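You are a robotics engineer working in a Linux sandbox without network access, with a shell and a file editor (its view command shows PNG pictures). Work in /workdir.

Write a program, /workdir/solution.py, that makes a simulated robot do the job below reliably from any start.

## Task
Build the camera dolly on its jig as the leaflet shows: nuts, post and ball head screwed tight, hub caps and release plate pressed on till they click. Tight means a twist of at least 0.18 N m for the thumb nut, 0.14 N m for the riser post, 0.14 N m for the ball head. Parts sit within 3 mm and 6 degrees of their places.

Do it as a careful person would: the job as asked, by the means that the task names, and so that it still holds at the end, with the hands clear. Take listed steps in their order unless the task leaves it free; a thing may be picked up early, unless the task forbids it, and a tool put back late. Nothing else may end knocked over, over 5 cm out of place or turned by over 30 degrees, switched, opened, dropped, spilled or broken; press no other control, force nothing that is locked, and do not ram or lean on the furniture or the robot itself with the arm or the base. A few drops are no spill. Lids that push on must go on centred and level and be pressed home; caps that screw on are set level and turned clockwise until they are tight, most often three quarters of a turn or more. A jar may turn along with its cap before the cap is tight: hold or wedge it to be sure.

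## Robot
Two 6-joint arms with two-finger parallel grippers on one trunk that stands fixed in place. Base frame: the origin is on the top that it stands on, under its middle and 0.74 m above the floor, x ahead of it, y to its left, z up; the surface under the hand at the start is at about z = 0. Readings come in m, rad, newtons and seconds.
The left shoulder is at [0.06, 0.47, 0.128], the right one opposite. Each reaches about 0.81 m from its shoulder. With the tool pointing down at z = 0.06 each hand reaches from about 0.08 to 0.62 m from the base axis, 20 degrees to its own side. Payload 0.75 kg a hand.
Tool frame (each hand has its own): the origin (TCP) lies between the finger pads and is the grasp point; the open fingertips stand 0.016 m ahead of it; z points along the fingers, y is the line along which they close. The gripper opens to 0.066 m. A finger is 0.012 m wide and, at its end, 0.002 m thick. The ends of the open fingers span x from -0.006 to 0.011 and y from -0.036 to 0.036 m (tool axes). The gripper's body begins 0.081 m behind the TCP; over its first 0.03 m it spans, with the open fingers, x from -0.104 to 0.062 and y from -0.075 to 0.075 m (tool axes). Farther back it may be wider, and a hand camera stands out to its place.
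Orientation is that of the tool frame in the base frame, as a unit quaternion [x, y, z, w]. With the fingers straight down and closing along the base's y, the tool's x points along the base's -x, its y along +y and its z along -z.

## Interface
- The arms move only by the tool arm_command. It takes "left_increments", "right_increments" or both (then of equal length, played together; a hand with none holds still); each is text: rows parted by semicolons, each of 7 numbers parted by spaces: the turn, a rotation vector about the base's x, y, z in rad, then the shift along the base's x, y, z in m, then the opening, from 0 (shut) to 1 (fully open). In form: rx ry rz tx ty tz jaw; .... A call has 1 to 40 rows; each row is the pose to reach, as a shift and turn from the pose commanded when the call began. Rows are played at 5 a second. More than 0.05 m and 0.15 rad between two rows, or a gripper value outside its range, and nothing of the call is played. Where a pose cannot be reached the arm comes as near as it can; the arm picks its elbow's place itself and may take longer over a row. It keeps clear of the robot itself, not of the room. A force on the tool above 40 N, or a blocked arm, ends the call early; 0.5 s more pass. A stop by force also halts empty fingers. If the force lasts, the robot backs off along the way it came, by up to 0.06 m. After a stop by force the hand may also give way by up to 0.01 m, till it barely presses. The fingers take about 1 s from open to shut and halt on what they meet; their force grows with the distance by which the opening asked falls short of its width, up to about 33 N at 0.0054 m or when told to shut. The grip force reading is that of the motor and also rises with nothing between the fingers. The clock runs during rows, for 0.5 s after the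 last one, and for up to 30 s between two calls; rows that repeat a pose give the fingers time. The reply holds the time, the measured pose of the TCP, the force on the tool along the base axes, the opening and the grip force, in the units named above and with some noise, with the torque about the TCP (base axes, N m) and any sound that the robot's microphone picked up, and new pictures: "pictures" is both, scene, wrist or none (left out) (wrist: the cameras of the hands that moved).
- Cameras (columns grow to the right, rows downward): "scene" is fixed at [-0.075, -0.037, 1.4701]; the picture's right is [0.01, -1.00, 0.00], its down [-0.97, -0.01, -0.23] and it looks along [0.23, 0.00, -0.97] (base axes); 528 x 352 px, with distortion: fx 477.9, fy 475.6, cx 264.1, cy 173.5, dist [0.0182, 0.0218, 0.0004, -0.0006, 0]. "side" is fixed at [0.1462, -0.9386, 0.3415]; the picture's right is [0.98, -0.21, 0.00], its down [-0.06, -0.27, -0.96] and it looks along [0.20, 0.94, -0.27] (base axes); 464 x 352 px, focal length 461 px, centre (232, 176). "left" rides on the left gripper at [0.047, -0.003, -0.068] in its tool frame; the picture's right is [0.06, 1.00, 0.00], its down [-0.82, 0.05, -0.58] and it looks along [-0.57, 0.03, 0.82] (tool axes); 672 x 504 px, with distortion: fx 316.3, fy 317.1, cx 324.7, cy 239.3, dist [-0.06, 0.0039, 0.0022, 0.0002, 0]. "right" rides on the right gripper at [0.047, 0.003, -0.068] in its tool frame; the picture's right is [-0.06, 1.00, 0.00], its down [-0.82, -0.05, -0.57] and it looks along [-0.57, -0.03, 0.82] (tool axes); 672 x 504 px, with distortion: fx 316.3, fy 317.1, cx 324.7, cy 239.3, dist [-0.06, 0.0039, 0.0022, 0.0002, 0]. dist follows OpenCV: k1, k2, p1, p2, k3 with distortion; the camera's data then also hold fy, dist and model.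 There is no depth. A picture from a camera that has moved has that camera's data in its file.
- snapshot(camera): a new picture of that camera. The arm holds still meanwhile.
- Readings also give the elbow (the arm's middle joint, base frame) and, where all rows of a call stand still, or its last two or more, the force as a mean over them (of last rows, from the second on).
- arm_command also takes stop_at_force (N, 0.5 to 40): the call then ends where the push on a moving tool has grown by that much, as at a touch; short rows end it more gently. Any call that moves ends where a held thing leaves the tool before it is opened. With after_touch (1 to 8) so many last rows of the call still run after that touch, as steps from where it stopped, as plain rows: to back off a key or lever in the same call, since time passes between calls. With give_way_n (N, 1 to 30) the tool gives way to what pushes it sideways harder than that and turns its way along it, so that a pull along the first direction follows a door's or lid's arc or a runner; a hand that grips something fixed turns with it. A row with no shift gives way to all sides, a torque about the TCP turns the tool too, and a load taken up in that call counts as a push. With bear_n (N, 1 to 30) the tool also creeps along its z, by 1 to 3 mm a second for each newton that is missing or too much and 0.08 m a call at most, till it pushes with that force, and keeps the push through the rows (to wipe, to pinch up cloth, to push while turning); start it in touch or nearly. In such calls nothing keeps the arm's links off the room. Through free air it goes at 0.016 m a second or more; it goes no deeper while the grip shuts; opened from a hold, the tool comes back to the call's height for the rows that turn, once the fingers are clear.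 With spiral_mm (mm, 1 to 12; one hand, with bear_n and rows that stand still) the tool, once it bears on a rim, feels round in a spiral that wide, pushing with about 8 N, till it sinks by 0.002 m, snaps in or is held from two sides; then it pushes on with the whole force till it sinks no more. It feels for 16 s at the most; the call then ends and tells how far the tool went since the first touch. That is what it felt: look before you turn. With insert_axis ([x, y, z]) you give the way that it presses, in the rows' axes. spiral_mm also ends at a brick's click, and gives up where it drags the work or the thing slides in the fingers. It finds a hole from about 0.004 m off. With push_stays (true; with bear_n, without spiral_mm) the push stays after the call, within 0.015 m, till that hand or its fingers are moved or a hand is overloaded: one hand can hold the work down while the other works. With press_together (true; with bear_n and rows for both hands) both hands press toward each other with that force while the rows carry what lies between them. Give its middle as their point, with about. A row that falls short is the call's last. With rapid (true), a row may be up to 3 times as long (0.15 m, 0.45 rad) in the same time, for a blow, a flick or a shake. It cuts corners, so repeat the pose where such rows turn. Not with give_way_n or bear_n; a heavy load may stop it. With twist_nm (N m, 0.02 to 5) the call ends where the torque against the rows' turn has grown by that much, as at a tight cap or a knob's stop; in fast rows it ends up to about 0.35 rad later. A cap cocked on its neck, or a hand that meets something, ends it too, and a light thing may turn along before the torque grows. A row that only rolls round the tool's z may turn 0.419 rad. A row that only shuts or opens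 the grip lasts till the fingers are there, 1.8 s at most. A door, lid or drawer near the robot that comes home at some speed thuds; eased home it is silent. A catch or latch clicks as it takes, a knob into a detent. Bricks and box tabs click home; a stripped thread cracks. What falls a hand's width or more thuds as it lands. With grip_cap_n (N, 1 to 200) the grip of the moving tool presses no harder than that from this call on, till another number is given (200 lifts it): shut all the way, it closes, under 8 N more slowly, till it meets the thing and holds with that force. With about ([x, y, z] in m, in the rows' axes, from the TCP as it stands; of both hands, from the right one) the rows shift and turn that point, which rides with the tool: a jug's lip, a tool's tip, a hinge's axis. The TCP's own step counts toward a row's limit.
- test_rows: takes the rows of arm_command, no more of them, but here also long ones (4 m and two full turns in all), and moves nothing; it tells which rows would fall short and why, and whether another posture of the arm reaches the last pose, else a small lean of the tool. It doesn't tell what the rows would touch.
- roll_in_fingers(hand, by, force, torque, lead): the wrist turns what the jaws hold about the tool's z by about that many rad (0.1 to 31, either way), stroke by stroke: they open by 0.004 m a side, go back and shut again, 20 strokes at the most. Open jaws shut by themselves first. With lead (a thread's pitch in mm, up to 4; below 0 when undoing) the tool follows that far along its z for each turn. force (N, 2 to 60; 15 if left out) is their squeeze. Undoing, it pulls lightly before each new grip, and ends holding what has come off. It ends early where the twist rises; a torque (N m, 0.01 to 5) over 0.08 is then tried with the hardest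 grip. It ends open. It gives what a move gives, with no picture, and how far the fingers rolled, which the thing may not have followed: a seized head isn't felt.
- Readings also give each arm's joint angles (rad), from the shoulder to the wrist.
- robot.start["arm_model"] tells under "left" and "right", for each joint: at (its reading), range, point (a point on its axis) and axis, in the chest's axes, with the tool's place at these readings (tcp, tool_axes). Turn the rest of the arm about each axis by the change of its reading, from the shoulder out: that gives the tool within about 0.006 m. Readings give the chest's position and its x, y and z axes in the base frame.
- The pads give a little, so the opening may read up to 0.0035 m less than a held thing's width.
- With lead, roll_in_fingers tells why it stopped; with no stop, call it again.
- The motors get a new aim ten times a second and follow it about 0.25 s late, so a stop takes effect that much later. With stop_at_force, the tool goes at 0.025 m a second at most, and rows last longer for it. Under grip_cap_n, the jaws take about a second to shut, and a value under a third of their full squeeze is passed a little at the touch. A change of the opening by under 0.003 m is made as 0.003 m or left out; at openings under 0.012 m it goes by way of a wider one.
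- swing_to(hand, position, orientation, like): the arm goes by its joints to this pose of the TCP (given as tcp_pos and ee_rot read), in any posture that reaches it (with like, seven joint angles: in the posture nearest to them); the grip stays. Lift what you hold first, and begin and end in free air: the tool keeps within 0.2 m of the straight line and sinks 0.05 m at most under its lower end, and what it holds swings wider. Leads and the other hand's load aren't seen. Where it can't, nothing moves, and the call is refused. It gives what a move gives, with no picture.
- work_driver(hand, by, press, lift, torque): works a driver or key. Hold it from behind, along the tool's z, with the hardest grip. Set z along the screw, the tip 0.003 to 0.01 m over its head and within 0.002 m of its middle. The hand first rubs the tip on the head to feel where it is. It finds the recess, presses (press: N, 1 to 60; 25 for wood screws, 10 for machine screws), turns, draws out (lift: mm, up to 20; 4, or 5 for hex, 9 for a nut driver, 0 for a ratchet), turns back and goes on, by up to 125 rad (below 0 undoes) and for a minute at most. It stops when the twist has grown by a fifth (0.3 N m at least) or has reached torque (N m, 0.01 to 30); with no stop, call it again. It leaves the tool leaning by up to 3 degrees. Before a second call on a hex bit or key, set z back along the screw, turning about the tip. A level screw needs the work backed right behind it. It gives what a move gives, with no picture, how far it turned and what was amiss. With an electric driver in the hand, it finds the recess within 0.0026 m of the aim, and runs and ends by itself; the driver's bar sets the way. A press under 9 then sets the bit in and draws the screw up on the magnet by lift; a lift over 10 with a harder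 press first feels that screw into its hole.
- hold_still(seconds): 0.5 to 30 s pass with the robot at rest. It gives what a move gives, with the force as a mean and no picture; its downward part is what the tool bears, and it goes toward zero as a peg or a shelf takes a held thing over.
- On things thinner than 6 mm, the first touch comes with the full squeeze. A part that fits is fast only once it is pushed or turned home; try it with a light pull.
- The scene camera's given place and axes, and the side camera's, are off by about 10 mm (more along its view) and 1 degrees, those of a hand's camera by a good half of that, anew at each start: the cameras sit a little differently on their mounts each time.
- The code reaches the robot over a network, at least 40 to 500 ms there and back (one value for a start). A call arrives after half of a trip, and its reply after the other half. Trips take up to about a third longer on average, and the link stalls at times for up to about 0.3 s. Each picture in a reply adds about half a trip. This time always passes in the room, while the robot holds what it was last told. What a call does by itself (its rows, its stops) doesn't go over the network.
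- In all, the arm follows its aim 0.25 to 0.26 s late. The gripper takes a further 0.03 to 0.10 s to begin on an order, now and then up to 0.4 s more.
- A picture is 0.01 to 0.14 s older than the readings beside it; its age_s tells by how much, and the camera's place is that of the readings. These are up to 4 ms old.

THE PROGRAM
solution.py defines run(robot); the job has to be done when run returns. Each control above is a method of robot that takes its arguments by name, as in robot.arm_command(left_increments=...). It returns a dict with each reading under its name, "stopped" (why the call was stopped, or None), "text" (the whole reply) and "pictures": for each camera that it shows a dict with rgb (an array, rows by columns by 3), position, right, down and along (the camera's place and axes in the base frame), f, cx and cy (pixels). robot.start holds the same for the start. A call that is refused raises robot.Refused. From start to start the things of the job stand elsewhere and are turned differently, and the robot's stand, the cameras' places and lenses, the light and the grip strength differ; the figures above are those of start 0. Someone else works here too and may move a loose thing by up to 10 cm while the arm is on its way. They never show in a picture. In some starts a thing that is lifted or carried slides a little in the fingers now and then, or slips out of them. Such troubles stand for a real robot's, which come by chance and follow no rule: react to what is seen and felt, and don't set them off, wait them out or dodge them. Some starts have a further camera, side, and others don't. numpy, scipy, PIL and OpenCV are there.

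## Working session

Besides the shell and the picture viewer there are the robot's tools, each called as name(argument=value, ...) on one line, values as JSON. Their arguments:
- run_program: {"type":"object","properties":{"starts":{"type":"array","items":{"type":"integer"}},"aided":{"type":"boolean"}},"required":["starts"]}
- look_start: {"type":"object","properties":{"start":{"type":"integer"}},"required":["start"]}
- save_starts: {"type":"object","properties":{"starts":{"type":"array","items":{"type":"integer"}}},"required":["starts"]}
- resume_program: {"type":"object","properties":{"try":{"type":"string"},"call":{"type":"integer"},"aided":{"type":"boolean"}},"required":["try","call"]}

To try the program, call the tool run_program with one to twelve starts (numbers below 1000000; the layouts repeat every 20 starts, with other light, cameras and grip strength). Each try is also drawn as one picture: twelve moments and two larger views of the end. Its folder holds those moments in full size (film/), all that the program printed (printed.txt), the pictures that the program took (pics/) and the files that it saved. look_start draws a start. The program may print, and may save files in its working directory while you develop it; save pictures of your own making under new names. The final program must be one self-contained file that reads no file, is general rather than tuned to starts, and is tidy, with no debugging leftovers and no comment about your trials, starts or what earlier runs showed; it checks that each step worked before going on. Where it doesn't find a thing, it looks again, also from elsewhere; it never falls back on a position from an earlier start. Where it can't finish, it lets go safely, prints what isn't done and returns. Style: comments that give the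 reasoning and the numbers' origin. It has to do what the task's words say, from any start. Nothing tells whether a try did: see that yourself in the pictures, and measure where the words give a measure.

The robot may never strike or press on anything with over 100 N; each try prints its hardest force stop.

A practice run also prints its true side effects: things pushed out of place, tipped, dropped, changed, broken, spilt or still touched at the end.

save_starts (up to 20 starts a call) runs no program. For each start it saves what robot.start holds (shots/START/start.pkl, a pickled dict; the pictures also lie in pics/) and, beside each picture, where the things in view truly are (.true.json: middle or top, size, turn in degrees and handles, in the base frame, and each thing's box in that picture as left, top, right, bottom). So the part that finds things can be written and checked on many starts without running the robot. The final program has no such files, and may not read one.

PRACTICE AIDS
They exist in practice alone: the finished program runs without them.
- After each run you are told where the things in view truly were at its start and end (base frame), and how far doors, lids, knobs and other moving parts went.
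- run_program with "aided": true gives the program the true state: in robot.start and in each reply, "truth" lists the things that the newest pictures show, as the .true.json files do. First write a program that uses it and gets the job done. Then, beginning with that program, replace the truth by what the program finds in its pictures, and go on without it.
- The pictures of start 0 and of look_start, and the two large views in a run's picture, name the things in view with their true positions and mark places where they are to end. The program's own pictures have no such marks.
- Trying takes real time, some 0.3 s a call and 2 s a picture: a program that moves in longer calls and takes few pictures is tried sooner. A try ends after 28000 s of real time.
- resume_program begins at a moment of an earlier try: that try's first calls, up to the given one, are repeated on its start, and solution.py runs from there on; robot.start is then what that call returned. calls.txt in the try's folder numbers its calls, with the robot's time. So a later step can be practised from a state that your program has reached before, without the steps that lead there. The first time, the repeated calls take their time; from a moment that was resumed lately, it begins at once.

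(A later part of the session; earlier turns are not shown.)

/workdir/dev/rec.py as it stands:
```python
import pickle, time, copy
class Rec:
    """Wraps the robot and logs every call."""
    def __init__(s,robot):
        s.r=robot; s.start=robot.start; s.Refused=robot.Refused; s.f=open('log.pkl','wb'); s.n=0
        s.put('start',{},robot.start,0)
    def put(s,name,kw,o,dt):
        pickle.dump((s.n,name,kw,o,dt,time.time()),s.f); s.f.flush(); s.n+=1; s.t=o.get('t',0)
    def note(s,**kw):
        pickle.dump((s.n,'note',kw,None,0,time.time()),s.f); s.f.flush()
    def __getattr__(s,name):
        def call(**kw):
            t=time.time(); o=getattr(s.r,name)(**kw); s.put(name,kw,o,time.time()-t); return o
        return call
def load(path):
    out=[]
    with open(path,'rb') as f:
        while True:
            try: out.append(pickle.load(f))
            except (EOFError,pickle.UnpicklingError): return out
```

```bash
cd /workdir; cat src/h_plan.py; cat dev/lib.py
```

```text
# ---------------------------------------------------------------------------------------------
# Planning: which hand takes a part how, and where it is set down to be taken anew
# ---------------------------------------------------------------------------------------------

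# A way to hold a part where it is. turn is the part's symmetry that the grasp is used with, and
# slack is how far each finger stands off before it closes.
Way = collections.namedtuple('Way', 'cost arm grasp turn tool slack')
# What it costs to get a part onto its seat from some hold, and where it is set down next, if so.
Onward = collections.namedtuple('Onward', 'cost place')
SET_DOWN_COST = 4
HOVER = 45 * MM
SPOTS = [np.array([x, y * s, 0]) * MM for s in (1, -1) for x, y in [(-118, 55), (0, 105)] + [
    (x, y) for x in (-110, -42, 0, 55, 105) for y in (115, 185, 275, 340) if x or y > 200]]


class Seat:
    """A part's place: its pose on its bearer, how far out from there (mm) the two first meet,
    and how far out it still is when it has slid on and has to be screwed or pressed."""

    def __init__(self, kind, bearer, T, entry, stop=0.0):
        self.kind, self.bearer, self.on_bearer = kind, bearer, T
        self.entry, self.stop = entry * MM, stop * MM

    @property
    def T(self):
        return self.bearer.T @ self.on_bearer

    def out(self, by):
        return self.T @ pose(p=EZ * by)

    def offset(self, T):
        """How far a part's pose is off the seat's axis, out along it, and askew."""
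        D = inv(self.T) @ T
        if self.kind.reversible and D[2, 2] < 0:
            D = D @ self.kind.turns[-1]
        return norm(D[:2, 3]), D[2, 3], angle(D[:3, 2], EZ)

    def bears(self, part):
        """Whether a part is some of the way on."""
        off, out, askew = self.offset(part.T)
        return off < 3 * MM and -3 * MM < out < self.entry - 1.5 * MM and askew < 12 * DEG


class Planner(Scene):
    def backed(self, arm, tool, by=HOVER):
        return arm.leaned(shifted(tool, -tool[:3, 2] * by))

    def strain(self, arm, tool, lean):
        """The tool's pose, leaned if need be, and how awkward it is; None if out of reach."""
        leaned = arm.leaned(tool, lean)
        q = arm.solve(leaned, 0.15)
        if q is None or q[2] < arm.crook + 0.22:
            return None
        margins = np.r_[q - arm.limits[:, 0], arm.limits[:, 1] - q, q[4] - 0.2, q[2] - arm.crook]
        return leaned, (20 * angle(leaned[:3, 2], tool[:3, 2]) + 0.1 * abs(q[5])
                        + 8 * np.sum(np.maximum(0.6 - margins, 0) ** 2))

    def elbow_room(self, arm, grasp, tool, things):
        """The slack that leaves the fingers most room on their way in, and that room."""
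        poses = [arm.solve(self.backed(arm, tool, by)) for by in (0, 12 * MM, 27 * MM, HOVER)]
        best = (0, 0)
        for slack in (5 * MM, 3.5 * MM, 2 * MM) if all(q is not None for q in poses) else ():
            room = slack
            for q in poses:
                if room > best[1]:
                    room = self.room(arm.body(q, min(grasp.width + 2 * slack, OPEN)), things,
                                     room, 4 * MM)
            best = max(best, (slack, room), key=lambda b: b[1])
            if room == slack:
                break
        return best

    def way(self, arm, grasp, part, poses, limit=np.inf, seat=None):
        """The best way to hold a part with a grasp at any of the (turn, pose) given, or None."""
        options, best, screw = [], None, seat and part.kind.torque
        for turn, T in poses:
            tool = T @ grasp.T
            tilt = np.arccos(np.clip(-tool[2, 2], -1, 1))
            cost = grasp.cost + (tilt / (35 * DEG)) ** 2 + 6 * tool[2, 1] ** 2
            level = abs(tool[2, 1]) < 0.6 or grasp.tip is not None
            if tilt < STEEPEST and level and cost < limit:
                reach = self.strain(arm, tool, (1 if screw else 4) * DEG)
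                if reach and screw:     # the first stroke must be long enough to catch the thread
                    roll = arm.roll(arm.solve(reach[0]))
                    reach = (reach[0], reach[1] + 0.5 * (roll + 3)) if roll < 0 else None
                if reach:
                    options.append((cost + reach[1], turn, reach[0]))
        things = [(shape, T) for shape, T in self.obstacles(arm, part, other_arm=False)
                  if not seat or shape is not seat.bearer.shape] if options else []
        for cost, turn, tool in sorted(options, key=lambda option: option[0]):
            if cost < limit:
                slack, room = self.elbow_room(arm, grasp, tool, things)
                cost += (5 - room / MM) ** 2 / 3
                if room > 0.3 * MM and cost < limit:
                    best, limit = Way(cost, arm, grasp, turn, tool, slack), cost
        return best

    def way_at(self, arm, grasp, part, T, limit=np.inf, setting_down=False):
        poses = [(turn, T @ turn) for turn in part.kind.turns]
        if setting_down and grasp.tip is not None:
            poses = [(turn, rested(part.shape, T @ grasp.tip)) for turn, T in poses]
        return self.way(arm, grasp, part, poses, limit)

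    def way_on(self, arm, grasp, part, seat):
        """A screwed part may go on at any angle."""
        turns = [pose(R) for R in SPINS] if part.kind.torque else part.kind.turns
        return self.way(arm, grasp, part, [(turn, seat.T @ turn) for turn in turns],
                        seat=seat) if grasp.mounts else None

    def places(self, part, rests):
        """Poses on free spots of the mat in which a part can be set down."""
        things = self.obstacles(self.arms[0], part, other_arm=False)
        places = [rested(part.shape, pose(R, spot - R @ part.shape.middle))
                  for spot in SPOTS if all(norm(spot - p) > 0.04 for p in self.taken)
                  for up in rests for R in part.kind.lying(up, 8)]
        return [part.kind.levelled(T) for T in places
                if np.all(np.abs(carry(T, part.shape.corners)[:, :2]) < MAT_HALF - 5 * MM)
                and self.room([(part.shape, T)], things, 12 * MM, 13 * MM) >= 12 * MM]

    def via_set_down(self, part, onward, rests, holds):
        """What each of the holds costs if the part is set down and then goes on as in onward."""
        places = []
        for T in self.places(part, rests):
            cost = np.inf
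            for (arm, grasp), rest in sorted(onward.items(), key=lambda item: item[1].cost):
                way = self.way_at(arm, grasp, part, T, cost - rest.cost)
                cost = way.cost + rest.cost if way else cost
            # The middle of the mat is where a part that falls is least likely to be lost.
            places.append(Onward(cost + SET_DOWN_COST + 2 * norm(T[:2, 3]), T))
        found = {}
        for cost, T in sorted(places, key=lambda place: place.cost):
            for arm, grasp in holds if cost < np.inf else ():
                limit = found[arm, grasp].cost - 0.5 if (arm, grasp) in found else np.inf
                way = self.way_at(arm, grasp, part, T, limit - cost, True)
                if way:
                    found[arm, grasp] = Onward(cost + way.cost, T)
        return found

    def plan(self, seat, parts, arms):
        """The part to take for a seat, the way to take it, and where to set it down, if at all."""
        kind = seat.kind
        holds = list(itertools.product(self.arms, kind.grasps))
        picks, plans = {}, []
        for part in parts:
            part.T = kind.levelled(part.T)
            ways = [self.way_at(*hold, part, part.T) for hold in holds]
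            picks[part] = {(way.arm, way.grasp): way for way in ways if way}
        for set_downs in range(3):
            for part in parts:
                ways = [self.way_on(*hold, part, seat) for hold in holds if hold[0] in arms]
                onward = {(way.arm, way.grasp): Onward(way.cost, None) for way in ways if way}
                if set_downs == 2:
                    onward = self.via_set_down(part, onward, kind.rests[:1], holds)
                if set_downs:
                    onward = self.via_set_down(part, onward, kind.rests if set_downs == 2
                                               else kind.rests[:1], picks[part])
                # A way that has failed before counts for less each time.
                plans += [(way.cost + onward[hold].cost + 2 * self.failures[hold], set_downs,
                           part, way, onward[hold].place)
                          for hold, way in picks[part].items() if hold in onward]
            best = min(plans, key=lambda plan: plan[0], default=None)
            if best and best[0] < (9, 30, np.inf)[set_downs]:
                trace('plan', kind.name, best[1], '%.1f' % best[0], best[3].arm.name, 'pick %.1f slack %.1f tilt %.0f' % (best[3].cost, best[3].slack * 1e3, angle(best[3].tool[:3, 2], -EZ) / DEG), best[2].middle * 1e3, None if best[4] is None else best[4][:3, 3] * 1e3)
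                return best[2:]
        raise Trouble(f'there is no way to take a {kind.name} to its place')
import glob
exec(compile(''.join(open(f).read() for f in sorted(glob.glob('/workdir/src/[a-y]_*.py'))),'/workdir/dev/_all.py','exec'))
open('/workdir/dev/_all.py','w').write(''.join(open(f).read() for f in sorted(glob.glob('/workdir/src/[a-y]_*.py'))))
import pickle, time
from rec import Rec, load
from cam import save, sheet
np.set_printoptions(precision=2,suppress=True,linewidth=200,floatmode='fixed')
class Fake:
    def __init__(s,start): s.start=start
def replay(path, final=True):
    """views of a log, located with the calibration"""
    log=load(path); st=log[0][3]
    arms={h:Arm(Fake(st),h) for h in ('left','right')}; views=[]
    for n,name,kw,o,dt,tm in log:
        if name=='note':
            if views: views[-1].notes.update(kw)
            continue
        if o is None or 'left_tcp_pos' not in o: continue
        for h,a in arms.items():
            a.take(o)
        for h,a in arms.items():
            if h in (o.get('pictures') or {}):
                v=a.locate(o['pictures'][h],True); v.n=n; v.notes={}; v.q=a.q; v.truth=o.get('truth'); v.qs={k:b.q for k,b in arms.items()}; v.widths={k:b.width for k,b in arms.items()}; views.append(v)
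    if final:
        for v in views:
            exp=v.arm.camera_model(v.q)[0]; v.miss=gap(v.T,exp)
            v.T=exp; L=v.grid_points()
            if L is not None and v.on_grid: v.fit_grid(*L[:2],np.diag(MODEL_ERROR**2))
            v.tool=v.T@inv(v.arm.camera)
    return arms,views
def overlay(v,items,p=None,half=0.05,px=500,gamma=0.6,label=''):
    if p is None: im=v.rgb.copy(); k=1; M=np.eye(3)[:2]
    else:
        p=np.array(p,float); c=v.project(p); d=norm(p-v.T[:3,3]); r=half/d*v.f; k=px/2/r
        M=np.array([[k,0,px/2-c[0]*k],[0,k,px/2-c[1]*k]])
        im=cv2.warpAffine(v.rgb,M,(px,px),flags=cv2.INTER_CUBIC)
    im=(255*(im/255.)**gamma).astype(np.uint8)
    for sh,T in items:
        P=carry(T,sh.points[sh.contour(carry(inv(T),v.T[:3,3]))[0]]); P=P[in_sight(v,P)]
        for u in v.project(P)*k+M[:,2]:
            if np.abs(u).max()<5000: cv2.circle(im,(int(u[0]*16),int(u[1]*16)),12,(0,255,255),-1,cv2.LINE_AA,4)
    cv2.putText(im,str(label),(5,22),0,0.6,(255,255,0),2); return im
def keep(name,im): cv2.imwrite(name+'.png',np.ascontiguousarray(im[...,::-1]))

_tf=[None,None]
def trace(*a):
    if _tf[0] is None: return
    r=_tf[1]; print('[%d %.0f]'%(r.n-1,r.t),*a,file=_tf[0]); _tf[0].flush()
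def begin(robot):
    r=Rec(robot); _tf[:]=open('trace.txt','w'),r; return r

def picture_of(view,shape,T,label):
    if _tf[0] is None: return
    _tf.append(0); p=carry(T,shape.middle); im=overlay(view,[(shape,T)],p,max(0.028,shape.radius*1.15),300,label='%d %s'%(_tf[1].n-1,label))
    cv2.imwrite('o%03d.jpg'%(len(_tf)-2),np.ascontiguousarray(im[...,::-1]))

def note(arm):
    if _tf[0] is None: return
    _tf[1].note(arm=arm.name,aim=arm.aim.copy(),q=arm.q.copy())
    ex=[l for l in arm.reply['text'].split('\n') if l.startswith('heard')]
    if ex: trace('   ',ex)
def checkpoint(s,name):
    """saves the program's state so that a resumed try can go on from here"""
    r=s.arms[0].robot
    for a in s.arms: a.robot=None
    with open(name+'.ck','wb') as f: _Pk(f).dump((r.n,s))
    for a in s.arms: a.robot=r
    trace('== checkpoint',name,'call',r.n-1)
def _consts():
    c={}
    for k in [*COUNTS,DECKS]:
        c[k.name]=k; c[k.name+'/shape']=k.shape
        for i,g in enumerate(k.grasps): c['%s/%d'%(k.name,i)]=g
    return c
class _Pk(pickle.Pickler):
    ids=None
    def persistent_id(s,o):
        if s.ids is None: s.ids={id(v):k for k,v in _consts().items()}
        return s.ids.get(id(o))
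class _Un(pickle.Unpickler):
    def persistent_load(s,k): return _consts().get(k)
def restore(path,robot=None):
    n,s=_Un(open(path,'rb')).load()
    if robot is not None:
        robot.n=n
        for a in s.arms: a.robot=robot
    return s
class Dev(Builder):
    upto=99
    def mount(s,seat,arms):
        for p in s.parts:
            if p.mounted and p.kind is seat.kind and seat.offset(p.T)[0]<0.006 and abs(seat.offset(p.T)[1])<0.006: return p
        k=sum(p.mounted for p in s.parts)
        if k>=s.upto: raise StopIteration
        checkpoint(s,'c%02d'%k)
        return Builder.mount(s,seat,arms)
def main(robot,ck=None,upto=99):
    import traceback
    robot=begin(robot)
    try:
        if ck: s=restore(ck,robot)
        else: s=Dev(robot); s.survey()
        s.upto=upto; s.build()
        for a in s.arms: s.park(a)
    except StopIteration: pass
    except Exception as e:
        trace(traceback.format_exc()); print('END',repr(e)[:200])
    print('mounted',sum(p.mounted for p in s.parts),'t %.0f calls %d cpu %.0f'%(robot.t,robot.n,time.process_time()))
def views_of(run):
    """all views of a run, located as the program did (with the scene object)"""
    log=load(glob.glob('/workdir/runs/'+run+'*/log.pkl')[0]); s=Dev(Fake(log[0][3])); V={}
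    for n,name,kw,o,dt,tm in log:
        if o is None: continue
        for a in s.arms: a.take(o)
        for a in s.arms:
            if a.fresh is not None: v=s.picture(a); v.n=n; V[n if n else a.name]=v
    return s,V
```

```bash
cd /workdir; cat src/i_build.py
```

```text
# ---------------------------------------------------------------------------------------------
# Handling
# ---------------------------------------------------------------------------------------------

FULL_GRIP, LIGHT_GRIP = 200, 12     # N; a light grip slips on a round part before it overtightens
ROLL_END = 2.95                     # the wrist rolls 3.05 rad each way
QUICK_ROLL = 0.41                   # the most that a row may roll
HARDEST_PUSH = 38                   # N, just short of the robot's own stop


class Builder(Planner):
    @property
    def clicked(self):
        return any(arm.clicked for arm in self.arms)

    def lose(self, part):
        self.parts.remove(part)
        self.last_seen[part.kind] = part.middle
        raise Trouble(f'a {part.kind.name} is not where it was')

    def look_in_hand(self, view):
        """A part between the pads may shift along them and pitch, but hardly otherwise."""
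        arm, part, R = view.arm, view.arm.held, view.tool[:3, :3]
        part.T = view.tool @ arm.grip
        L = np.block([[R, -skew(part.T[:3, 3] - carry(view.tool, PAD)) @ R], [0 * R, R]])
        cov = L @ np.diag(np.r_[2 * MM, 0.5 * MM, 2 * MM, 1.5 * DEG, 4 * DEG, 1.5 * DEG] ** 2) @ L.T
        if not self.track(part, view, cov, 4 * cov):
            raise Trouble(f'the {part.kind.name} in the fingers cannot be made out')
        arm.grip = inv(view.tool) @ part.T
        trace('   grip', gap(arm.grip @ arm.grasp.T, np.eye(4)) * 1e3)

    def look_at_seat(self, view, seat):
        self.track_deck([view])
        if seat.bearer is not self.deck:
            cov = spread(0.7, 0.3, 0.3, 1.5)
            self.track(seat.bearer, view, cov, 4 * cov)

    def grab(self, part, way):
        """Looks at a part from close by and, unless it lies otherwise than the way was planned
        for, closes the fingers on it."""
        arm, grasp = way.arm, way.grasp
        self.park(self.other(arm))
        arm.jaw = min(grasp.width + 2 * way.slack, OPEN)
        self.travel(arm, self.backed(arm, way.tool), picture=True)
        if not self.track(part, self.picture(arm), spread(3, 1.5, 4, 6), spread(7, 1, 3, 12), True):
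            self.lose(part)
        tool = arm.leaned(part.T @ way.turn @ grasp.T, 4 * DEG)
        change = gap(tool, way.tool)
        if norm(change[:3]) > 8 * MM or norm(change[3:]) > 10 * DEG:
            return False
        self.failures[arm, grasp] += 1
        arm.expect(arm.slide(self.backed(arm, tool, 16 * MM)))
        arm.expect(arm.slide(tool, 4 * MM))
        arm.arrive(tool, tool[:3, 2], 1.2 * MM)
        arm.set_jaw(0, grip_cap_n=FULL_GRIP)
        trace('  grabbed w %.1f of %.1f' % (arm.width * 1e3, grasp.width * 1e3), gap(arm.tool(), tool) * 1e3, arm.force)
        arm.held, arm.grasp, arm.grip = part, grasp, inv(tool) @ part.T @ way.turn
        if not self.holds(arm):
            raise Trouble(f'the fingers closed to {arm.width / MM:.0f} mm on a {part.kind.name}')
        self.failures[arm, grasp] -= 1
        return True

    def holds(self, arm):
        """The pads give by up to 3.5 mm."""
        return -4.5 * MM < arm.width - arm.grasp.width < 2 * MM

    def lift(self, arm):
        """Lifts a part straight up, or aslant if something hangs over it."""
        part, things = arm.held, self.obstacles(arm, arm.held)
        up = max([EZ] + [spin @ leaning(50) for spin in SPINS[::3]], key=lambda up: 2 * MM * up[2] + sum(
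            self.room([(part.shape, shifted(part.T, up * k * MM))], things, 2 * MM)
            for k in (7, 14, 21, 28)))
        arm.expect(arm.slide(arm.leaned(shifted(arm.tool(), up * 28 * MM)), 7 * MM))

    def let_go(self, arm):
        """Opens the fingers, backs off and returns a view of where they were."""
        slack, _ = self.elbow_room(arm, arm.grasp, arm.tool(),
                                   self.obstacles(arm, arm.held, other_arm=False))
        arm.held, width = None, max(arm.width, arm.grasp.width)
        arm.set_jaw(width + 2 * max(slack, 3 * MM), grip_cap_n=FULL_GRIP)
        arm.expect(arm.slide(self.backed(arm, arm.tool()), 9 * MM, picture=True))
        return self.picture(arm)

    def set_down(self, arm, place):
        part, grasp = arm.held, arm.grasp
        way = self.way_at(arm, grasp, part, place, setting_down=True)
        if way is None:
            raise Trouble(f'the {part.kind.name} cannot be set down there')
        self.travel(arm, arm.leaned(shifted(way.tool, EZ * HOVER)), picture=True)
        view = self.picture(arm)
        self.look_in_hand(view)
        around = place[:3, 3] * [1, 1, 0] + EZ * MAT_Z + np.concatenate(
            [rod((d, 0)) for d in (20, 40, 60)])
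        around = around[(ground(around, -3 * MM) > 0)
                        & in_sight(view, around, [(part.shape, part.T)])]
        x, y = view.project(around).astype(int).T
        if (~greenish(cv2.medianBlur(view.rgb, 15))[y, x]).sum() > 8:
            self.taken.append(place[:3, 3] * [1, 1, 0])
            raise Trouble('something lies where a part was to be set down')
        place = place @ way.turn
        tool = (place if grasp.tip is None else rested(part.shape, place @ grasp.tip)) @ inv(arm.grip)
        tool = arm.leaned(tool, 4 * DEG)
        arm.expect(arm.slide(arm.leaned(shifted(tool, EZ * 10 * MM))))
        arm.expect(arm.slide(shifted(tool, -EZ * 1.5 * MM), 3 * MM))
        trace('  down', gap(arm.tool(), tool) * 1e3, arm.force)
        view = self.let_go(arm)
        part.T = place
        if not self.track(part, view, spread(3, 0.5, 2, 6), spread(7, 0.5, 2, 12), True):
            self.lose(part)

    def fetch(self, seat, arms):
        """Gets a part for a seat into a hand that can put it on. Returns that arm."""
        kind, part = seat.kind, None
        for _ in range(8):
            if len(self.loose(kind)) + sum(p.kind is kind and p.mounted for p in self.parts) \
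                    < COUNTS[kind] and (kind in self.last_seen or not self.loose(kind)):
                self.search(kind, self.last_seen.pop(kind, None))
            begun = [p for p in self.loose(kind) if seat.bears(p) or p is part]
            part, way, place = self.plan(seat, begun or self.loose(kind), arms)
            if self.grab(part, way):
                if not seat.bears(part):
                    self.lift(way.arm)
                if place is None:
                    return way.arm
                self.set_down(way.arm, place)
        raise Trouble(f'no {kind.name} could be got ready')

    # -- putting on ---------------------------------------------------------------------------

    def slide_on(self, arm, seat):
        """Slides the part in hand on from where it is. Returns if it went as far as it should."""
        part, axis = arm.held, seat.T[:3, 2]
        tool = shifted(arm.tool(), axis * (seat.stop - 3 * MM - seat.offset(part.T)[1]))
        # The pose is taken along with the aim's present error, so that the way on is straight.
        arm.expect(arm.slide(tool, 3 * MM))
        trace('  pushed', np.array(seat.offset(part.T)) * 1e3, arm.force)
        if seat.offset(part.T)[1] > seat.stop + 1.5 * MM:
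            # Caught on an edge: stir and twist it a little while it bears there.
            tool = shifted(arm.tool(), -axis * 5 * MM)
            R, lead = seat.T[:3, :3], seat.T[:3, 3]
            stir = []
            for k in range(1, 17):
                a, size = k * np.pi / 4, np.sin(k * np.pi / 16)
                twist = rot(axis * 4 * DEG * size * np.sin(a))
                stir.append(arm.solve(pose(twist, lead - twist @ lead + R @ [np.cos(a), np.sin(a), 0]
                                           * 2 * MM * size) @ tool))
            if all(q is not None for q in stir):
                arm.expect(arm.follow(stir))
            trace('  stirred', np.array(seat.offset(part.T)) * 1e3, arm.force)
            if seat.bears(part):
                arm.expect(arm.slide(shifted(arm.tool(), axis * (seat.stop - 3 * MM - seat.offset(part.T)[1])), 3 * MM))
                trace('  pushed', np.array(seat.offset(part.T)) * 1e3, arm.force)
        return seat.offset(part.T)[1] < seat.stop + 1.5 * MM

    def insert(self, arm, seat):
        """Lines the part in hand up with its seat, as both are seen, and slides it on."""
        part = arm.held
        if seat.bears(part) and self.slide_on(arm, seat):
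            return
        way = self.way_on(arm, arm.grasp, part, seat)
        if way is None:
            raise Trouble(f'the {part.kind.name} cannot be brought to its place')

        def tool_at(out, lean):
            tool = seat.out(out) @ way.turn @ inv(arm.grip)
            return arm.leaned(tool, lean, carry(inv(tool), seat.out(out)[:3, 3]))

        for attempt in range(4):
            if seat.offset(part.T)[0] < 5 * MM and seat.offset(part.T)[1] < seat.entry + 10 * MM:
                arm.expect(arm.slide(arm.leaned(shifted(arm.tool(), seat.T[:3, 2] * (
                    seat.entry + 8 * MM - seat.offset(part.T)[1]))), 5 * MM))
            self.travel(arm, tool_at(seat.entry + 14 * MM, 12 * DEG), picture=True)
            view = self.picture(arm)
            self.look_in_hand(view)
            self.look_at_seat(view, seat)
            tool = tool_at(seat.entry + 3 * MM, 4 * DEG)
            arm.expect(arm.slide(tool, 4 * MM))
            arm.arrive(tool, -seat.T[:3, 2], 0.7 * MM)
            trace('  lined', np.array(seat.offset(part.T)) * 1e3, arm.force)
            if self.slide_on(arm, seat):
                return
        raise Trouble(f'the {part.kind.name} does not go on')

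    def regrip(self, arm, seat, out, height, force):
        """Opens the fingers, rolls them back as far as the part's shape lets, and shuts them on
        the stud's axis at that height over the part. Returns the wrist's friction."""
        part, arm.held = arm.held, None
        square, axis = not part.kind.round, seat.T[:3, 2]
        part.T = pose(turn_onto(part.T[:3, 2], axis) @ part.T[:3, :3], seat.out(out)[:3, 3])
        R = arm.tool()[:3, :3]
        q = arm.solve(pose(turn_onto(R[:, 2], -axis) @ R, seat.out(out + height)[:3, 3]), 0)
        if q is None:
            raise Trouble('a stud is out of reach')
        back = arm.roll(arm.q) + ROLL_END
        back = arm.roll(arm.q) - (back // (np.pi / 2) * np.pi / 2 if square else back)
        arm.set_jaw(OPEN if square else arm.grasp.width + 12 * MM)
        if square:      # its corners would catch the fingers
            arm.expect(arm.slide(self.backed(arm, arm.tool(), 16 * MM), 6 * MM))
        arm.expect(arm.roll_to(back, QUICK_ROLL))
        friction = -arm.twist
        q[5] = back * arm.sense[5]
        arm.expect(arm.slide(arm.tool(q), 6 * MM))
        trace('   regrip friction %.2f' % friction, gap(arm.tool(), arm.tool(q)) * 1e3, arm.force)
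        arm.set_jaw(0, grip_cap_n=force)
        arm.held, arm.grip = part, inv(arm.tool()) @ part.T
        trace('   w %.1f' % (arm.width * 1e3), gap(arm.tool(), arm.tool(q))[:3] * 1e3, arm.force)
        if not -5 * MM < arm.width - arm.grasp.width < 5 * MM:
            raise Trouble(f'the {part.kind.name} came off its stud')
        return friction

    def screw(self, arm, seat):
        """Turns the part down in strokes until it is snug, and then tightens it."""
        kind, out = seat.kind, seat.offset(arm.held.T)[1]
        height, frictions = arm.grasp.T[2, 3], []
        arm.expect(arm.play([arm.aim], grip_cap_n=LIGHT_GRIP))
        for _ in range(14):
            start = arm.roll(arm.q)
            stop = arm.roll_to(ROLL_END, QUICK_ROLL if kind.round else 0.08,
                               twist_nm=0.12 if kind.round else 0.07)
            out = max(out - LEADS[kind] * (arm.roll(arm.q) - start) / 2 / np.pi, 0)
            trace('  stroke %.2f to %.2f twist %.2f out %.1f' % (start, arm.roll(arm.q), arm.twist, out * 1e3), stop, arm.force)
            if stop:
                break
            frictions.append(self.regrip(arm, seat, out, height, LIGHT_GRIP))
        else:
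            raise Trouble(f'the {kind.name} does not catch its thread')
        frictions.append(self.regrip(arm, seat, 0, height, FULL_GRIP))
        friction, best, since = np.median(frictions), 0, 0
        while best < 1.5 * kind.torque and since < 8 and arm.roll(arm.aim) < ROLL_END - 0.1:
            step = np.clip((1.55 * kind.torque + friction - arm.twist) / 5, 0.012, 0.05)
            arm.expect(arm.roll_to(arm.roll(arm.aim) + step, 0.03))
            trace('   tighten %.3f lag %.3f twist %.2f' % (arm.roll(arm.q), arm.roll(arm.aim - arm.q), arm.twist))
            growing = arm.twist - friction > best + 0.01 or best < 0.5 * kind.torque
            best, since = max(best, arm.twist - friction), 0 if growing else since + 1
        if best < 1.1 * kind.torque:
            raise Trouble(f'the {kind.name} took only {best:.2f} N m')

    def press(self, arm, seat, brace=None):
        """Pushes harder and harder until the part clicks."""
        onward = -seat.T[:3, 2]
        for _ in range(25):
            if self.clicked or arm.push(onward) > HARDEST_PUSH - 2:
                break
            if brace and arm.push(onward) > brace.push(-onward) + 8:
                brace.bear(-onward, 2 * MM)
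                trace('   brace', brace.force)
            stop = arm.bear(onward, min(2, (HARDEST_PUSH - arm.push(onward)) / 4) * MM)
            trace('   press', np.array(seat.offset(arm.held.T)) * 1e3, arm.force, self.clicked)
            if stop:
                break

    def press_cap(self, arm, seat):
        """The push that a cap takes can slide the mat, so the other hand pushes back, with a
        fingertip each side of the far wheel's hub."""
        brace, inward = self.other(arm), seat.T[:3, 2]
        face = seat.T[:3, 3] - inward * 2 * abs(carry(inv(seat.bearer.T), seat.T[:3, 3])[0])
        R = axes(unit(inward - 1.2 * EZ), np.cross(inward, EZ))
        R = R if R[2, 0] > 0 else R @ rot(EZ * np.pi)
        tool = pose(R, face - R @ np.array([9, 0, 16]) * MM)
        brace.jaw = 26 * MM
        self.travel(brace, shifted(tool, -inward * 25 * MM))
        brace.expect(brace.slide(shifted(tool, inward * 2 * MM), 5 * MM))
        trace('  braced', gap(brace.tool(), tool) * 1e3, brace.force)
        try:
            self.press(arm, seat, brace)
            arm.play([arm.aim_for(arm.q, 0)] * 2)
        finally:
            brace.slide(shifted(tool, -inward * 25 * MM), 8 * MM)

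    def mount(self, seat, arms):
        """Puts a part on a seat, makes it fast and checks it. Returns the part."""
        kind = seat.kind
        for _ in range(6):
            try:
                arm = self.fetch(seat, arms)
                part, arm.clicked, self.other(arm).clicked = arm.held, False, False
                self.insert(arm, seat)
                if kind.torque:
                    self.screw(arm, seat)
                elif kind is CAPS:
                    self.press_cap(arm, seat)
                elif kind is PLATES:
                    self.press(arm, seat)
                view = self.let_go(arm)
                self.look_at_seat(view, seat)
                if not self.track(part, view, spread(1.5, 1.5, 2, 3), spread(3, 3, 3, 6)):
                    self.lose(part)
                off, out, askew = seat.offset(part.T)
                trace('mounted', kind.name, np.array([off * 1e3, out * 1e3, askew / DEG]), self.clicked)
                if off > 2.5 * MM or abs(out) > 1.8 * MM or askew > 5 * DEG:
                    raise Trouble(f'the {kind.name} is not home')
                if kind in (CAPS, PLATES) and not self.clicked:
                    raise Trouble(f'the {kind.name} did not click')
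                part.mounted = True
                return part
            except Trouble as trouble:
                print(f'{kind.name}: {trouble}; trying again')
                trace('TROUBLE', trouble)
                self.recover(seat)
        raise Trouble(f'a {kind.name} could not be put on')

    def recover(self, seat):
        """Empties the hands safely."""
        for arm in self.arms:
            part = arm.held
            if part is None:
                continue
            arm.set_jaw(0, grip_cap_n=FULL_GRIP)
            if arm.width < 3 * MM:
                arm.held = None
                self.parts.remove(part)
                self.last_seen[part.kind] = part.middle
            elif seat.bears(part) or abs(rested(part.shape, part.T)[2, 3] - part.T[2, 3]) < 4 * MM:
                self.let_go(arm)
            else:
                ways = [(self.way_at(arm, arm.grasp, part, T, setting_down=True), T)
                        for T in self.places(part, part.kind.rests)]
                self.set_down(arm, min((w for w in ways if w[0]), key=lambda w: w[0].cost)[1])

    def build(self):
        """The leaflet's steps. The far seats come first, as fewer parts can be got to them."""
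        deck, ends = self.deck, (STUD_X, -STUD_X)
        axles = [self.mount(Seat(AXLES, deck, pose(rot(EZ * 90 * DEG), [x, 0, CHANNEL_Z]), 27.5), self.arms)
                 for x in ends]
        for x in ends:
            self.mount(Seat(NUTS, deck, pose(p=[x, 0, CHANNEL_Z + 16 * MM]), 11.5, 7), self.arms)
        for kind, x, entry, stop in ((WHEELS, 35, 32.3, 0), (CAPS, 57.3, 10, 3)):
            for axle, arm in itertools.product(axles, self.arms):
                outward = EX * np.sign(axle.T[1, 0]) * arm.side
                T = pose(axes(outward, EY), (outward * x + EZ * 8) * MM)
                self.mount(Seat(kind, axle, T, entry, stop), [arm])
        post = self.mount(Seat(POSTS, deck, pose(p=EZ * DECK_Z), 8.5, 5), self.arms)
        head = self.mount(Seat(HEADS, post, pose(p=EZ * 36 * MM), 8, 5), self.arms)
        self.mount(Seat(PLATES, head, pose(p=EZ * 52.5 * MM), 4, 1), self.arms)


LEADS = {NUTS: 1 * MM, POSTS: 1.5 * MM, HEADS: 1.5 * MM}
```

```bash
cd /workdir; ls runs | tail -5; ls runs/015_start6 | head -80 | tr '\n' ' '; echo; grep -v "view\|arrive" runs/015_start6/trace.txt | cut -c1-210 | sed -n 1,150p
```

```text
013_start0
014_start0
015_start0
015_start18
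015_start6
c00.ck c01.ck c02.ck calls.txt film film.png log.pkl o001.jpg o002.jpg o003.jpg o004.jpg o005.jpg o006.jpg o007.jpg o008.jpg o009.jpg o010.jpg o011.jpg o012.jpg o013.jpg o014.jpg o015.jpg o016.jpg o017.jpg o018.jpg o019.jpg o020.jpg o021.jpg o022.jpg o023.jpg o024.jpg o025.jpg o026.jpg o027.jpg o028.jpg o029.jpg o030.jpg pics printed.txt solution.py trace.txt 
[16 68]   deck 0.55 1474 [-0.07 -0.05  0.04  0.23  0.58 -0.47]
[16 68] spot thumb nut 0.77 [ 31.02 366.59  19.11] [0.08 0.15 0.98] 2
[16 68] spot thumb nut 0.77 [  41.14 -338.29   19.19] [ 0.18 -0.04  0.98] 1
[16 68] spot thumb nut 0.51 [-46.03 481.12   8.98] [ 0.99  0.03 -0.12] 0
[16 68] spot thumb nut 0.51 [ -4.17 480.69   9.87] [-1.00 -0.03 -0.04] 0
[16 68] spot thumb nut 0.51 [ -4.22 480.90   9.47] [ 1.00  0.03 -0.03] 0
[16 68] spot thumb nut 0.49 [-45.76 481.78   7.64] [0.99 0.02 0.13] 0
[16 68] spot release plate 0.82 [ -63.24 -271.92   18.99] [-0.01 -0.03  1.00] 1
[16 68] spot axle 0.69 [  71.90 -260.77   18.95] [0.00 0.00 1.00] 2
[16 68] spot axle 0.67 [123.01 219.23  18.89] [ 0.00 -0.00  1.00] 1
[16 68] spot riser post 0.74 [133.72 351.07  23.38] [-1.00 -0.02 -0.00] 1
[16 68] spot riser post 0.40 [-271.07  -30.95   13.64] [ 1.00 -0.00  0.06] 0
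[16 68] spot ball head 0.56 [ 135.36 -342.12   25.31] [-0.15 -0.97  0.20] 1
[16 68] == checkpoint c00 call 16
[16 68] plan axle 0 0.4 left pick 0.0 slack 5.0 tilt 0 [123.01 219.23  18.89] None
[18 106]   track axle 0.85 0.85 [ 0.16 -0.05  0.03  0.83  2.93 -0.47] tilt 0.2
[21 110]   grabbed w 21.1 of 22.0 [ 0.20 -0.01 -0.95  2.46  0.69 -0.23] [-0.50  0.60  0.70]
[23 115]   track axle 0.75 0.75 [-0.04  0.08  0.57 12.26 14.87  1.35] tilt 0.4
[23 115]    grip [-0.19  0.29 -0.53 14.79 12.35 -1.44]
[23 115]   deck 0.45 478 [-0.46 -0.26 -0.03  1.06  0.29  5.24]
[28 123]   lined [ 2.00 30.45  2.94] [ 2.10 -2.30  1.40]
[29 126]   pushed [0.95 0.24 6.93] [ 4.30 -5.70 11.10]
[31 130]   deck 0.59 528 [-1.07 -0.32 -0.07  1.35  0.38  7.42]
[31 130]   track axle 0.80 0.80 [-0.16  0.19 -0.31 14.41 17.42  4.59] tilt 1.0
[31 130] mounted axle [ 0.92 -0.02  0.89] False
[31 130] == checkpoint c01 call 31
[31 130] plan axle 0 0.1 right pick 0.1 slack 5.0 tilt 0 [  71.90 -260.77   18.95] None
[33 141]   track axle 0.80 0.80 [ 0.19 -0.14 -0.06 -4.27  1.82  3.38] tilt 0.1
[36 145]   grabbed w 21.1 of 22.0 [-0.49 -0.42 -0.80 -8.40  6.91  4.79] [-2.10 -2.10  0.10]
[38 153]   track axle 0.76 0.76 [-0.23  0.32  0.56  6.90  1.38 -8.31] tilt 0.6
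[38 153]    grip [-0.17  0.17 -0.58 -1.32 -6.90  8.33]
[38 153]   deck 0.39 376 [-0.58 -0.64 -0.03  1.75  0.12  3.95]
[41 158]   lined [ 0.31 29.04  2.95] [1.00 1.70 1.50]
[42 161]   pushed [ 0.71 -0.33  6.40] [ 1.50  5.30 13.40]
[44 164]   deck 0.48 485 [ 0.09 -0.60 -0.01  2.12  0.41 -2.23]
[44 164]   track axle 0.77 0.77 [ 0.16 -0.05  0.29 -7.52 -3.47 -1.43] tilt 0.1
[44 164] mounted axle [ 0.27 -0.08  0.15] False
[44 164] == checkpoint c02 call 44
[44 164] plan thumb nut 0 0.9 left pick 0.2 slack 5.0 tilt 10 [ 31.02 366.59  19.11] None
[46 170]    twin 49.2 36.9
[46 170]   track thumb nut 0.77 0.77 [  -0.32   -1.08    0.60 -164.44   69.13  -44.49] tilt 1.0
[46 170] plan thumb nut 0 0.7 left pick 0.0 slack 5.0 tilt 1 [ 31.16 366.67  19.82] None
[47 175]    twin 38.7 25.0
[47 175]   track thumb nut 0.71 0.71 [  0.30  -0.45  -0.70 -17.70 -82.66   1.86] tilt 5.8
[50 179]   grabbed w 26.4 of 28.0 [-0.17  0.21 -1.48 -0.94  0.41 -5.66] [0.70 0.30 1.40]
[52 186]   track thumb nut 0.75 0.75 [ -0.26   0.01   0.61 -45.74   0.47  -2.21] tilt 2.4
[52 186]    grip [-0.93  0.25 -0.58 -0.54 45.74  2.25]
[52 186]   deck 0.50 422 [-0.40 -0.63  0.04  2.06  0.64 -4.43]
[53 188]   lined [ 0.32 14.11  3.78] [-7.80 11.70 -2.50]
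[54 189]   pushed [ 0.64 11.33 14.78] [ 5.10 -7.20 11.60]
[55 193]   stirred [ 0.66  6.60 11.17] [ 6.60 -7.50  0.40]
[56 194]   pushed [ 1.08  6.15 14.68] [-0.30  0.10  4.20]
[58 199]   stroke -2.49 to 2.94 twist 0.01 out 5.3 None [-4.80  7.60 -4.20]
[61 205]    regrip friction 0.02 [ 0.37  0.52  1.25 -3.16 -2.37  4.05] [  8.10 -10.90   1.70]
[62 206]    w 27.1 [0.48 0.50 1.15] [-1.50 -0.20  0.20]
[63 210]   stroke -2.96 to 2.94 twist 0.02 out 4.4 None [ 6.20 -9.20  3.90]
[66 216]    regrip friction -0.01 [-0.84 -1.11  0.79  2.42 -2.19 -2.72] [-6.20 10.40 -2.30]
[67 217]    w 27.4 [ 0.56 -0.09  0.58] [ 6.70 -6.70  0.80]
[68 221]   stroke -2.95 to 2.94 twist 0.01 out 3.4 None [ 5.30 -6.40  0.30]
[71 227]    regrip friction 0.03 [ 1.21  1.39 -1.39  0.68  3.34  2.22] [  7.60 -10.50   0.80]
[72 229]    w 27.6 [ 0.78  0.89 -1.50] [ 1.60 -1.90 -0.80]
[73 233]   stroke -2.95 to 2.94 twist 0.01 out 2.5 None [-0.20  0.80  0.60]
[76 238]    regrip friction -0.02 [ 0.77 -0.75  2.38 -4.13 -3.55  1.15] [-5.60  7.70 -2.30]
[77 240]    w 27.4 [ 1.48 -1.09  2.79] [ 5.40 -8.10  1.60]
[78 244]   stroke -2.95 to 2.94 twist 0.02 out 1.5 None [ 0.80 -1.20  0.30]
[81 250]    regrip friction 0.02 [-0.55  0.58 -0.58  1.71 -0.22  0.29] [ 2.20 -2.10  3.10]
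[82 252]    w 27.6 [0.19 1.07 0.07] [ 1.90 -3.80 -0.10]
[83 255]   stroke -2.95 to 2.94 twist 0.07 out 0.6 None [-1.20  4.10 -0.40]
[86 261]    regrip friction 0.02 [ 0.07  0.49  0.87 -0.54 -0.29  5.67] [-5.10  7.00 -1.40]
[87 262]    w 26.9 [0.19 0.60 0.86] [ 1.40 -1.60  0.60]
[88 265]    stop stopped in row 11 (left hand): the torque grew by the amount asked; the commanded pose is now the measured one
[89 266]   stroke -2.96 to 0.59 twist -0.05 out 0.0 stopped in row 11 (left hand): the torque grew by the amount asked; the commanded pose is now the measured one [-6.40  7.40  0.00]
[92 271]    regrip friction 0.00 [-0.38  0.49 -0.51  4.27  1.60  4.46] [-5.80  8.40 -1.50]
[93 272]    w 26.9 [ 0.08  0.08 -0.41] [-3.30  3.40  0.40]
[94 273]    tighten -2.934 lag 0.021 twist 0.33
[96 277]   deck 0.51 318 [-0.10 -0.63  0.06  2.20  0.62 -6.81]
[96 277]   track thumb nut 0.76 0.76 [  0.48  -0.68   3.46  46.45   1.73 -16.72] tilt 2.8
[96 277] mounted thumb nut [0.54 3.44 2.63] False
[96 277] TROUBLE the thumb nut is not home
[96 277] plan thumb nut 0 1.1 left pick 0.4 slack 5.0 tilt 3 [68.11 -2.09 67.95] None
[97 283]    twin 46.3 32.3
[97 283]   track thumb nut 0.78 0.78 [ -0.54   1.38  -0.18 -42.83 -21.48 -27.06] tilt 1.1
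[100 288]   grabbed w 26.4 of 28.0 [-0.35 -0.31  4.27 -3.30  2.45  5.13] [-8.80 10.80 -7.20]
[101 288]   pushed [ 1.77 12.71 18.28] [-9.40 14.10 -9.70]
[102 292]   stirred [ 0.73 12.12 25.29] [  7.80 -11.40   2.70]
[104 298]   track thumb nut 0.66 0.66 [  0.08  -0.97  -2.70 -68.60 -11.46  10.13] tilt 3.4
[104 298]    grip [ -0.37   0.17   2.74  12.20  68.43 -10.40]
[104 298]   deck 0.35 391 [ 0.67 -0.84  0.07  2.43  0.65 -3.02]
[109 307]   lined [ 1.10 13.23  4.53] [  9.50 -14.40  -0.50]
[110 308]   pushed [ 1.55 12.14 14.19] [ 5.70 -7.90  9.50]
[111 312]   stirred [ 1.19 12.24 26.87] [  9.00 -13.60   2.70]
[113 315]    stop stopped in row 4 (left hand): the held thing left the tool; the commanded pose is now the measured one
[114 316] TROUBLE the left arm was stopped: stopped in row 4 (left hand): the held thing left the tool; the commanded pose is now the measured one
[117 324] spot thumb nut 0.61 [66.63  1.04 60.51] [ 0.23 -0.02  0.97] 1
[117 324] plan thumb nut 0 4.9 left pick 4.1 slack 5.0 tilt 10 [66.63  1.04 60.51] None
[118 332]    twin 50.4 28.6
[118 332]   track thumb nut 0.78 0.78 [   2.60   -1.01    6.50  -98.88 -181.52   72.42] tilt 1.5
[121 336]   grabbed w 26.6 of 28.0 [-0.54 -0.21  3.49 -0.98  0.31 -4.39] [-7.20  9.50 -1.20]
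[122 337]   pushed [ 2.89 10.93 23.80] [-8.50 10.40 -8.60]
[123 341]   stirred [ 3.30  5.33 23.37] [  8.80 -12.50  -2.00]
[125 344]   stroke 0.55 to 2.94 twist 0.12 out 5.0 None [ 2.40 -3.50 -4.20]
[128 350]    regrip friction -0.00 [-0.27 -1.67  1.00  2.50 -1.43 -2.18] [-6.90  9.30 -1.90]
[129 352]    w 26.9 [ 0.43 -1.80  1.32] [-3.00  5.50 -0.80]
[130 355]    stop stopped in row 5 (left hand): the held thing left the tool; the commanded pose is now the measured one
[131 356]   stroke -2.95 to -1.33 twist -0.02 out 4.7 stopped in row 5 (left hand): the held thing left the tool; the commanded pose is now the measured one [-1.20  0.80  0.10]
[134 360]    regrip friction 0.32 [ 0.02  1.16 -0.23 -0.41 -1.40  3.85] [ 4.40 -7.20  2.10]
[135 361]    w 30.5 [-0.71  1.79  0.06] [ 1.40 -0.10 -1.60]
[136 362]    tighten -2.878 lag -0.025 twist -0.47
[137 363]    tighten -2.833 lag -0.020 twist -0.42
[138 364]    tighten -2.780 lag -0.023 twist -0.40
[139 366]    tighten -2.737 lag -0.016 twist -0.35
[140 366]    tighten -2.705 lag 0.002 twist -0.06
[141 368]    tighten -2.660 lag 0.007 twist 0.08
[142 369]    tighten -2.608 lag 0.005 twist 0.07
[143 370]    tighten -2.560 lag 0.007 twist 0.04
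[144 371]    tighten -2.508 lag 0.005 twist 0.09
[145 372]    tighten -2.461 lag 0.008 twist 0.12
[146 373]    tighten -2.414 lag 0.011 twist 0.12
[147 374]    tighten -2.365 lag 0.012 twist 0.14
[148 375]    tighten -2.330 lag 0.027 twist 0.39
[149 376]    tighten -2.323 lag 0.032 twist 0.44
[151 379]   deck 0.49 420 [-0.23 -0.38  0.13  2.80  0.86 -8.51]
[151 379]   track thumb nut 0.73 0.73 [  1.02   2.49   4.02 124.61 -52.68  -2.68] tilt 7.6
[151 379] mounted thumb nut [0.71 4.29 7.43] False
[151 379] TROUBLE the thumb nut is not home
[151 379] plan thumb nut 0 1.5 left pick 0.8 slack 5.0 tilt 8 [67.44 -1.27 68.80] None
[152 385]    twin 38.5 32.0
[152 385]   track thumb nut 0.74 0.74 [  0.49   1.88  -0.80 -49.31 -30.24  41.14] tilt 6.2
[155 389]   grabbed w 26.6 of 28.0 [-0.75 -0.95  2.39  2.67  7.30 -1.91] [-5.10  6.80 -4.90]
[156 390]   pushed [  1.80   8.47 105.34] [-6.50  9.20 -6.50]
[158 392]    stop stopped in row 3 (left hand): the torque grew by the amount asked; the commanded pose is now the measured one
[159 393]   stroke 0.19 to 0.45 twist 0.00 out 8.4 stopped in row 3 (left hand): the torque grew by the amount asked; the commanded pose is now the measured one [-1.90  3.20  0.00]
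[162 399]    regrip friction 0.04 [ 0.45  0.10  2.23  0.26 -2.77  2.76] [  8.60 -10.90   0.50]
[163 400]    w 27.1 [ 0.19 -0.16  2.22] [ 1.30 -1.60 -0.20]
[164 401]    tighten -2.923 lag 0.020 twist 0.23
[165 402]    tighten -2.904 lag 0.018 twist 0.23
[166 403]    tighten -2.885 lag 0.016 twist 0.21
[167 404]    tighten -2.861 lag 0.013 twist 0.16
[168 405]    tighten -2.836 lag 0.019 twist 0.17
[169 406]    tighten -2.801 lag 0.014 twist 0.16
[170 407]    tighten -2.765 lag 0.008 twist 0.01
[171 408]    tighten -2.719 lag 0.012 twist 0.22
[172 408]    tighten -2.704 lag 0.016 twist 0.15
[172 408] TROUBLE the thumb nut took only 0.20 N m
[175 414] plan thumb nut 0 1.0 left pick 0.3 slack 5.0 tilt 0 [67.72 -0.83 64.63] None
[176 420]    twin 54.7 32.9
[176 420]   track thumb nut 0.82 0.82 [  0.45   0.86   2.67  -5.41 -14.09 -16.36] tilt 0.8
[179 425]   grabbed w 26.4 of 28.0 [-0.26 -0.36 -1.33  8.18  3.04  2.03] [-5.70  7.30 -6.70]
[180 426]   pushed [ 0.49  3.35 14.61] [-6.10  9.20 -8.20]
[182 428]    stop stopped in row 2 (left hand): the torque grew by the amount asked; the commanded pose is now the measured one
```

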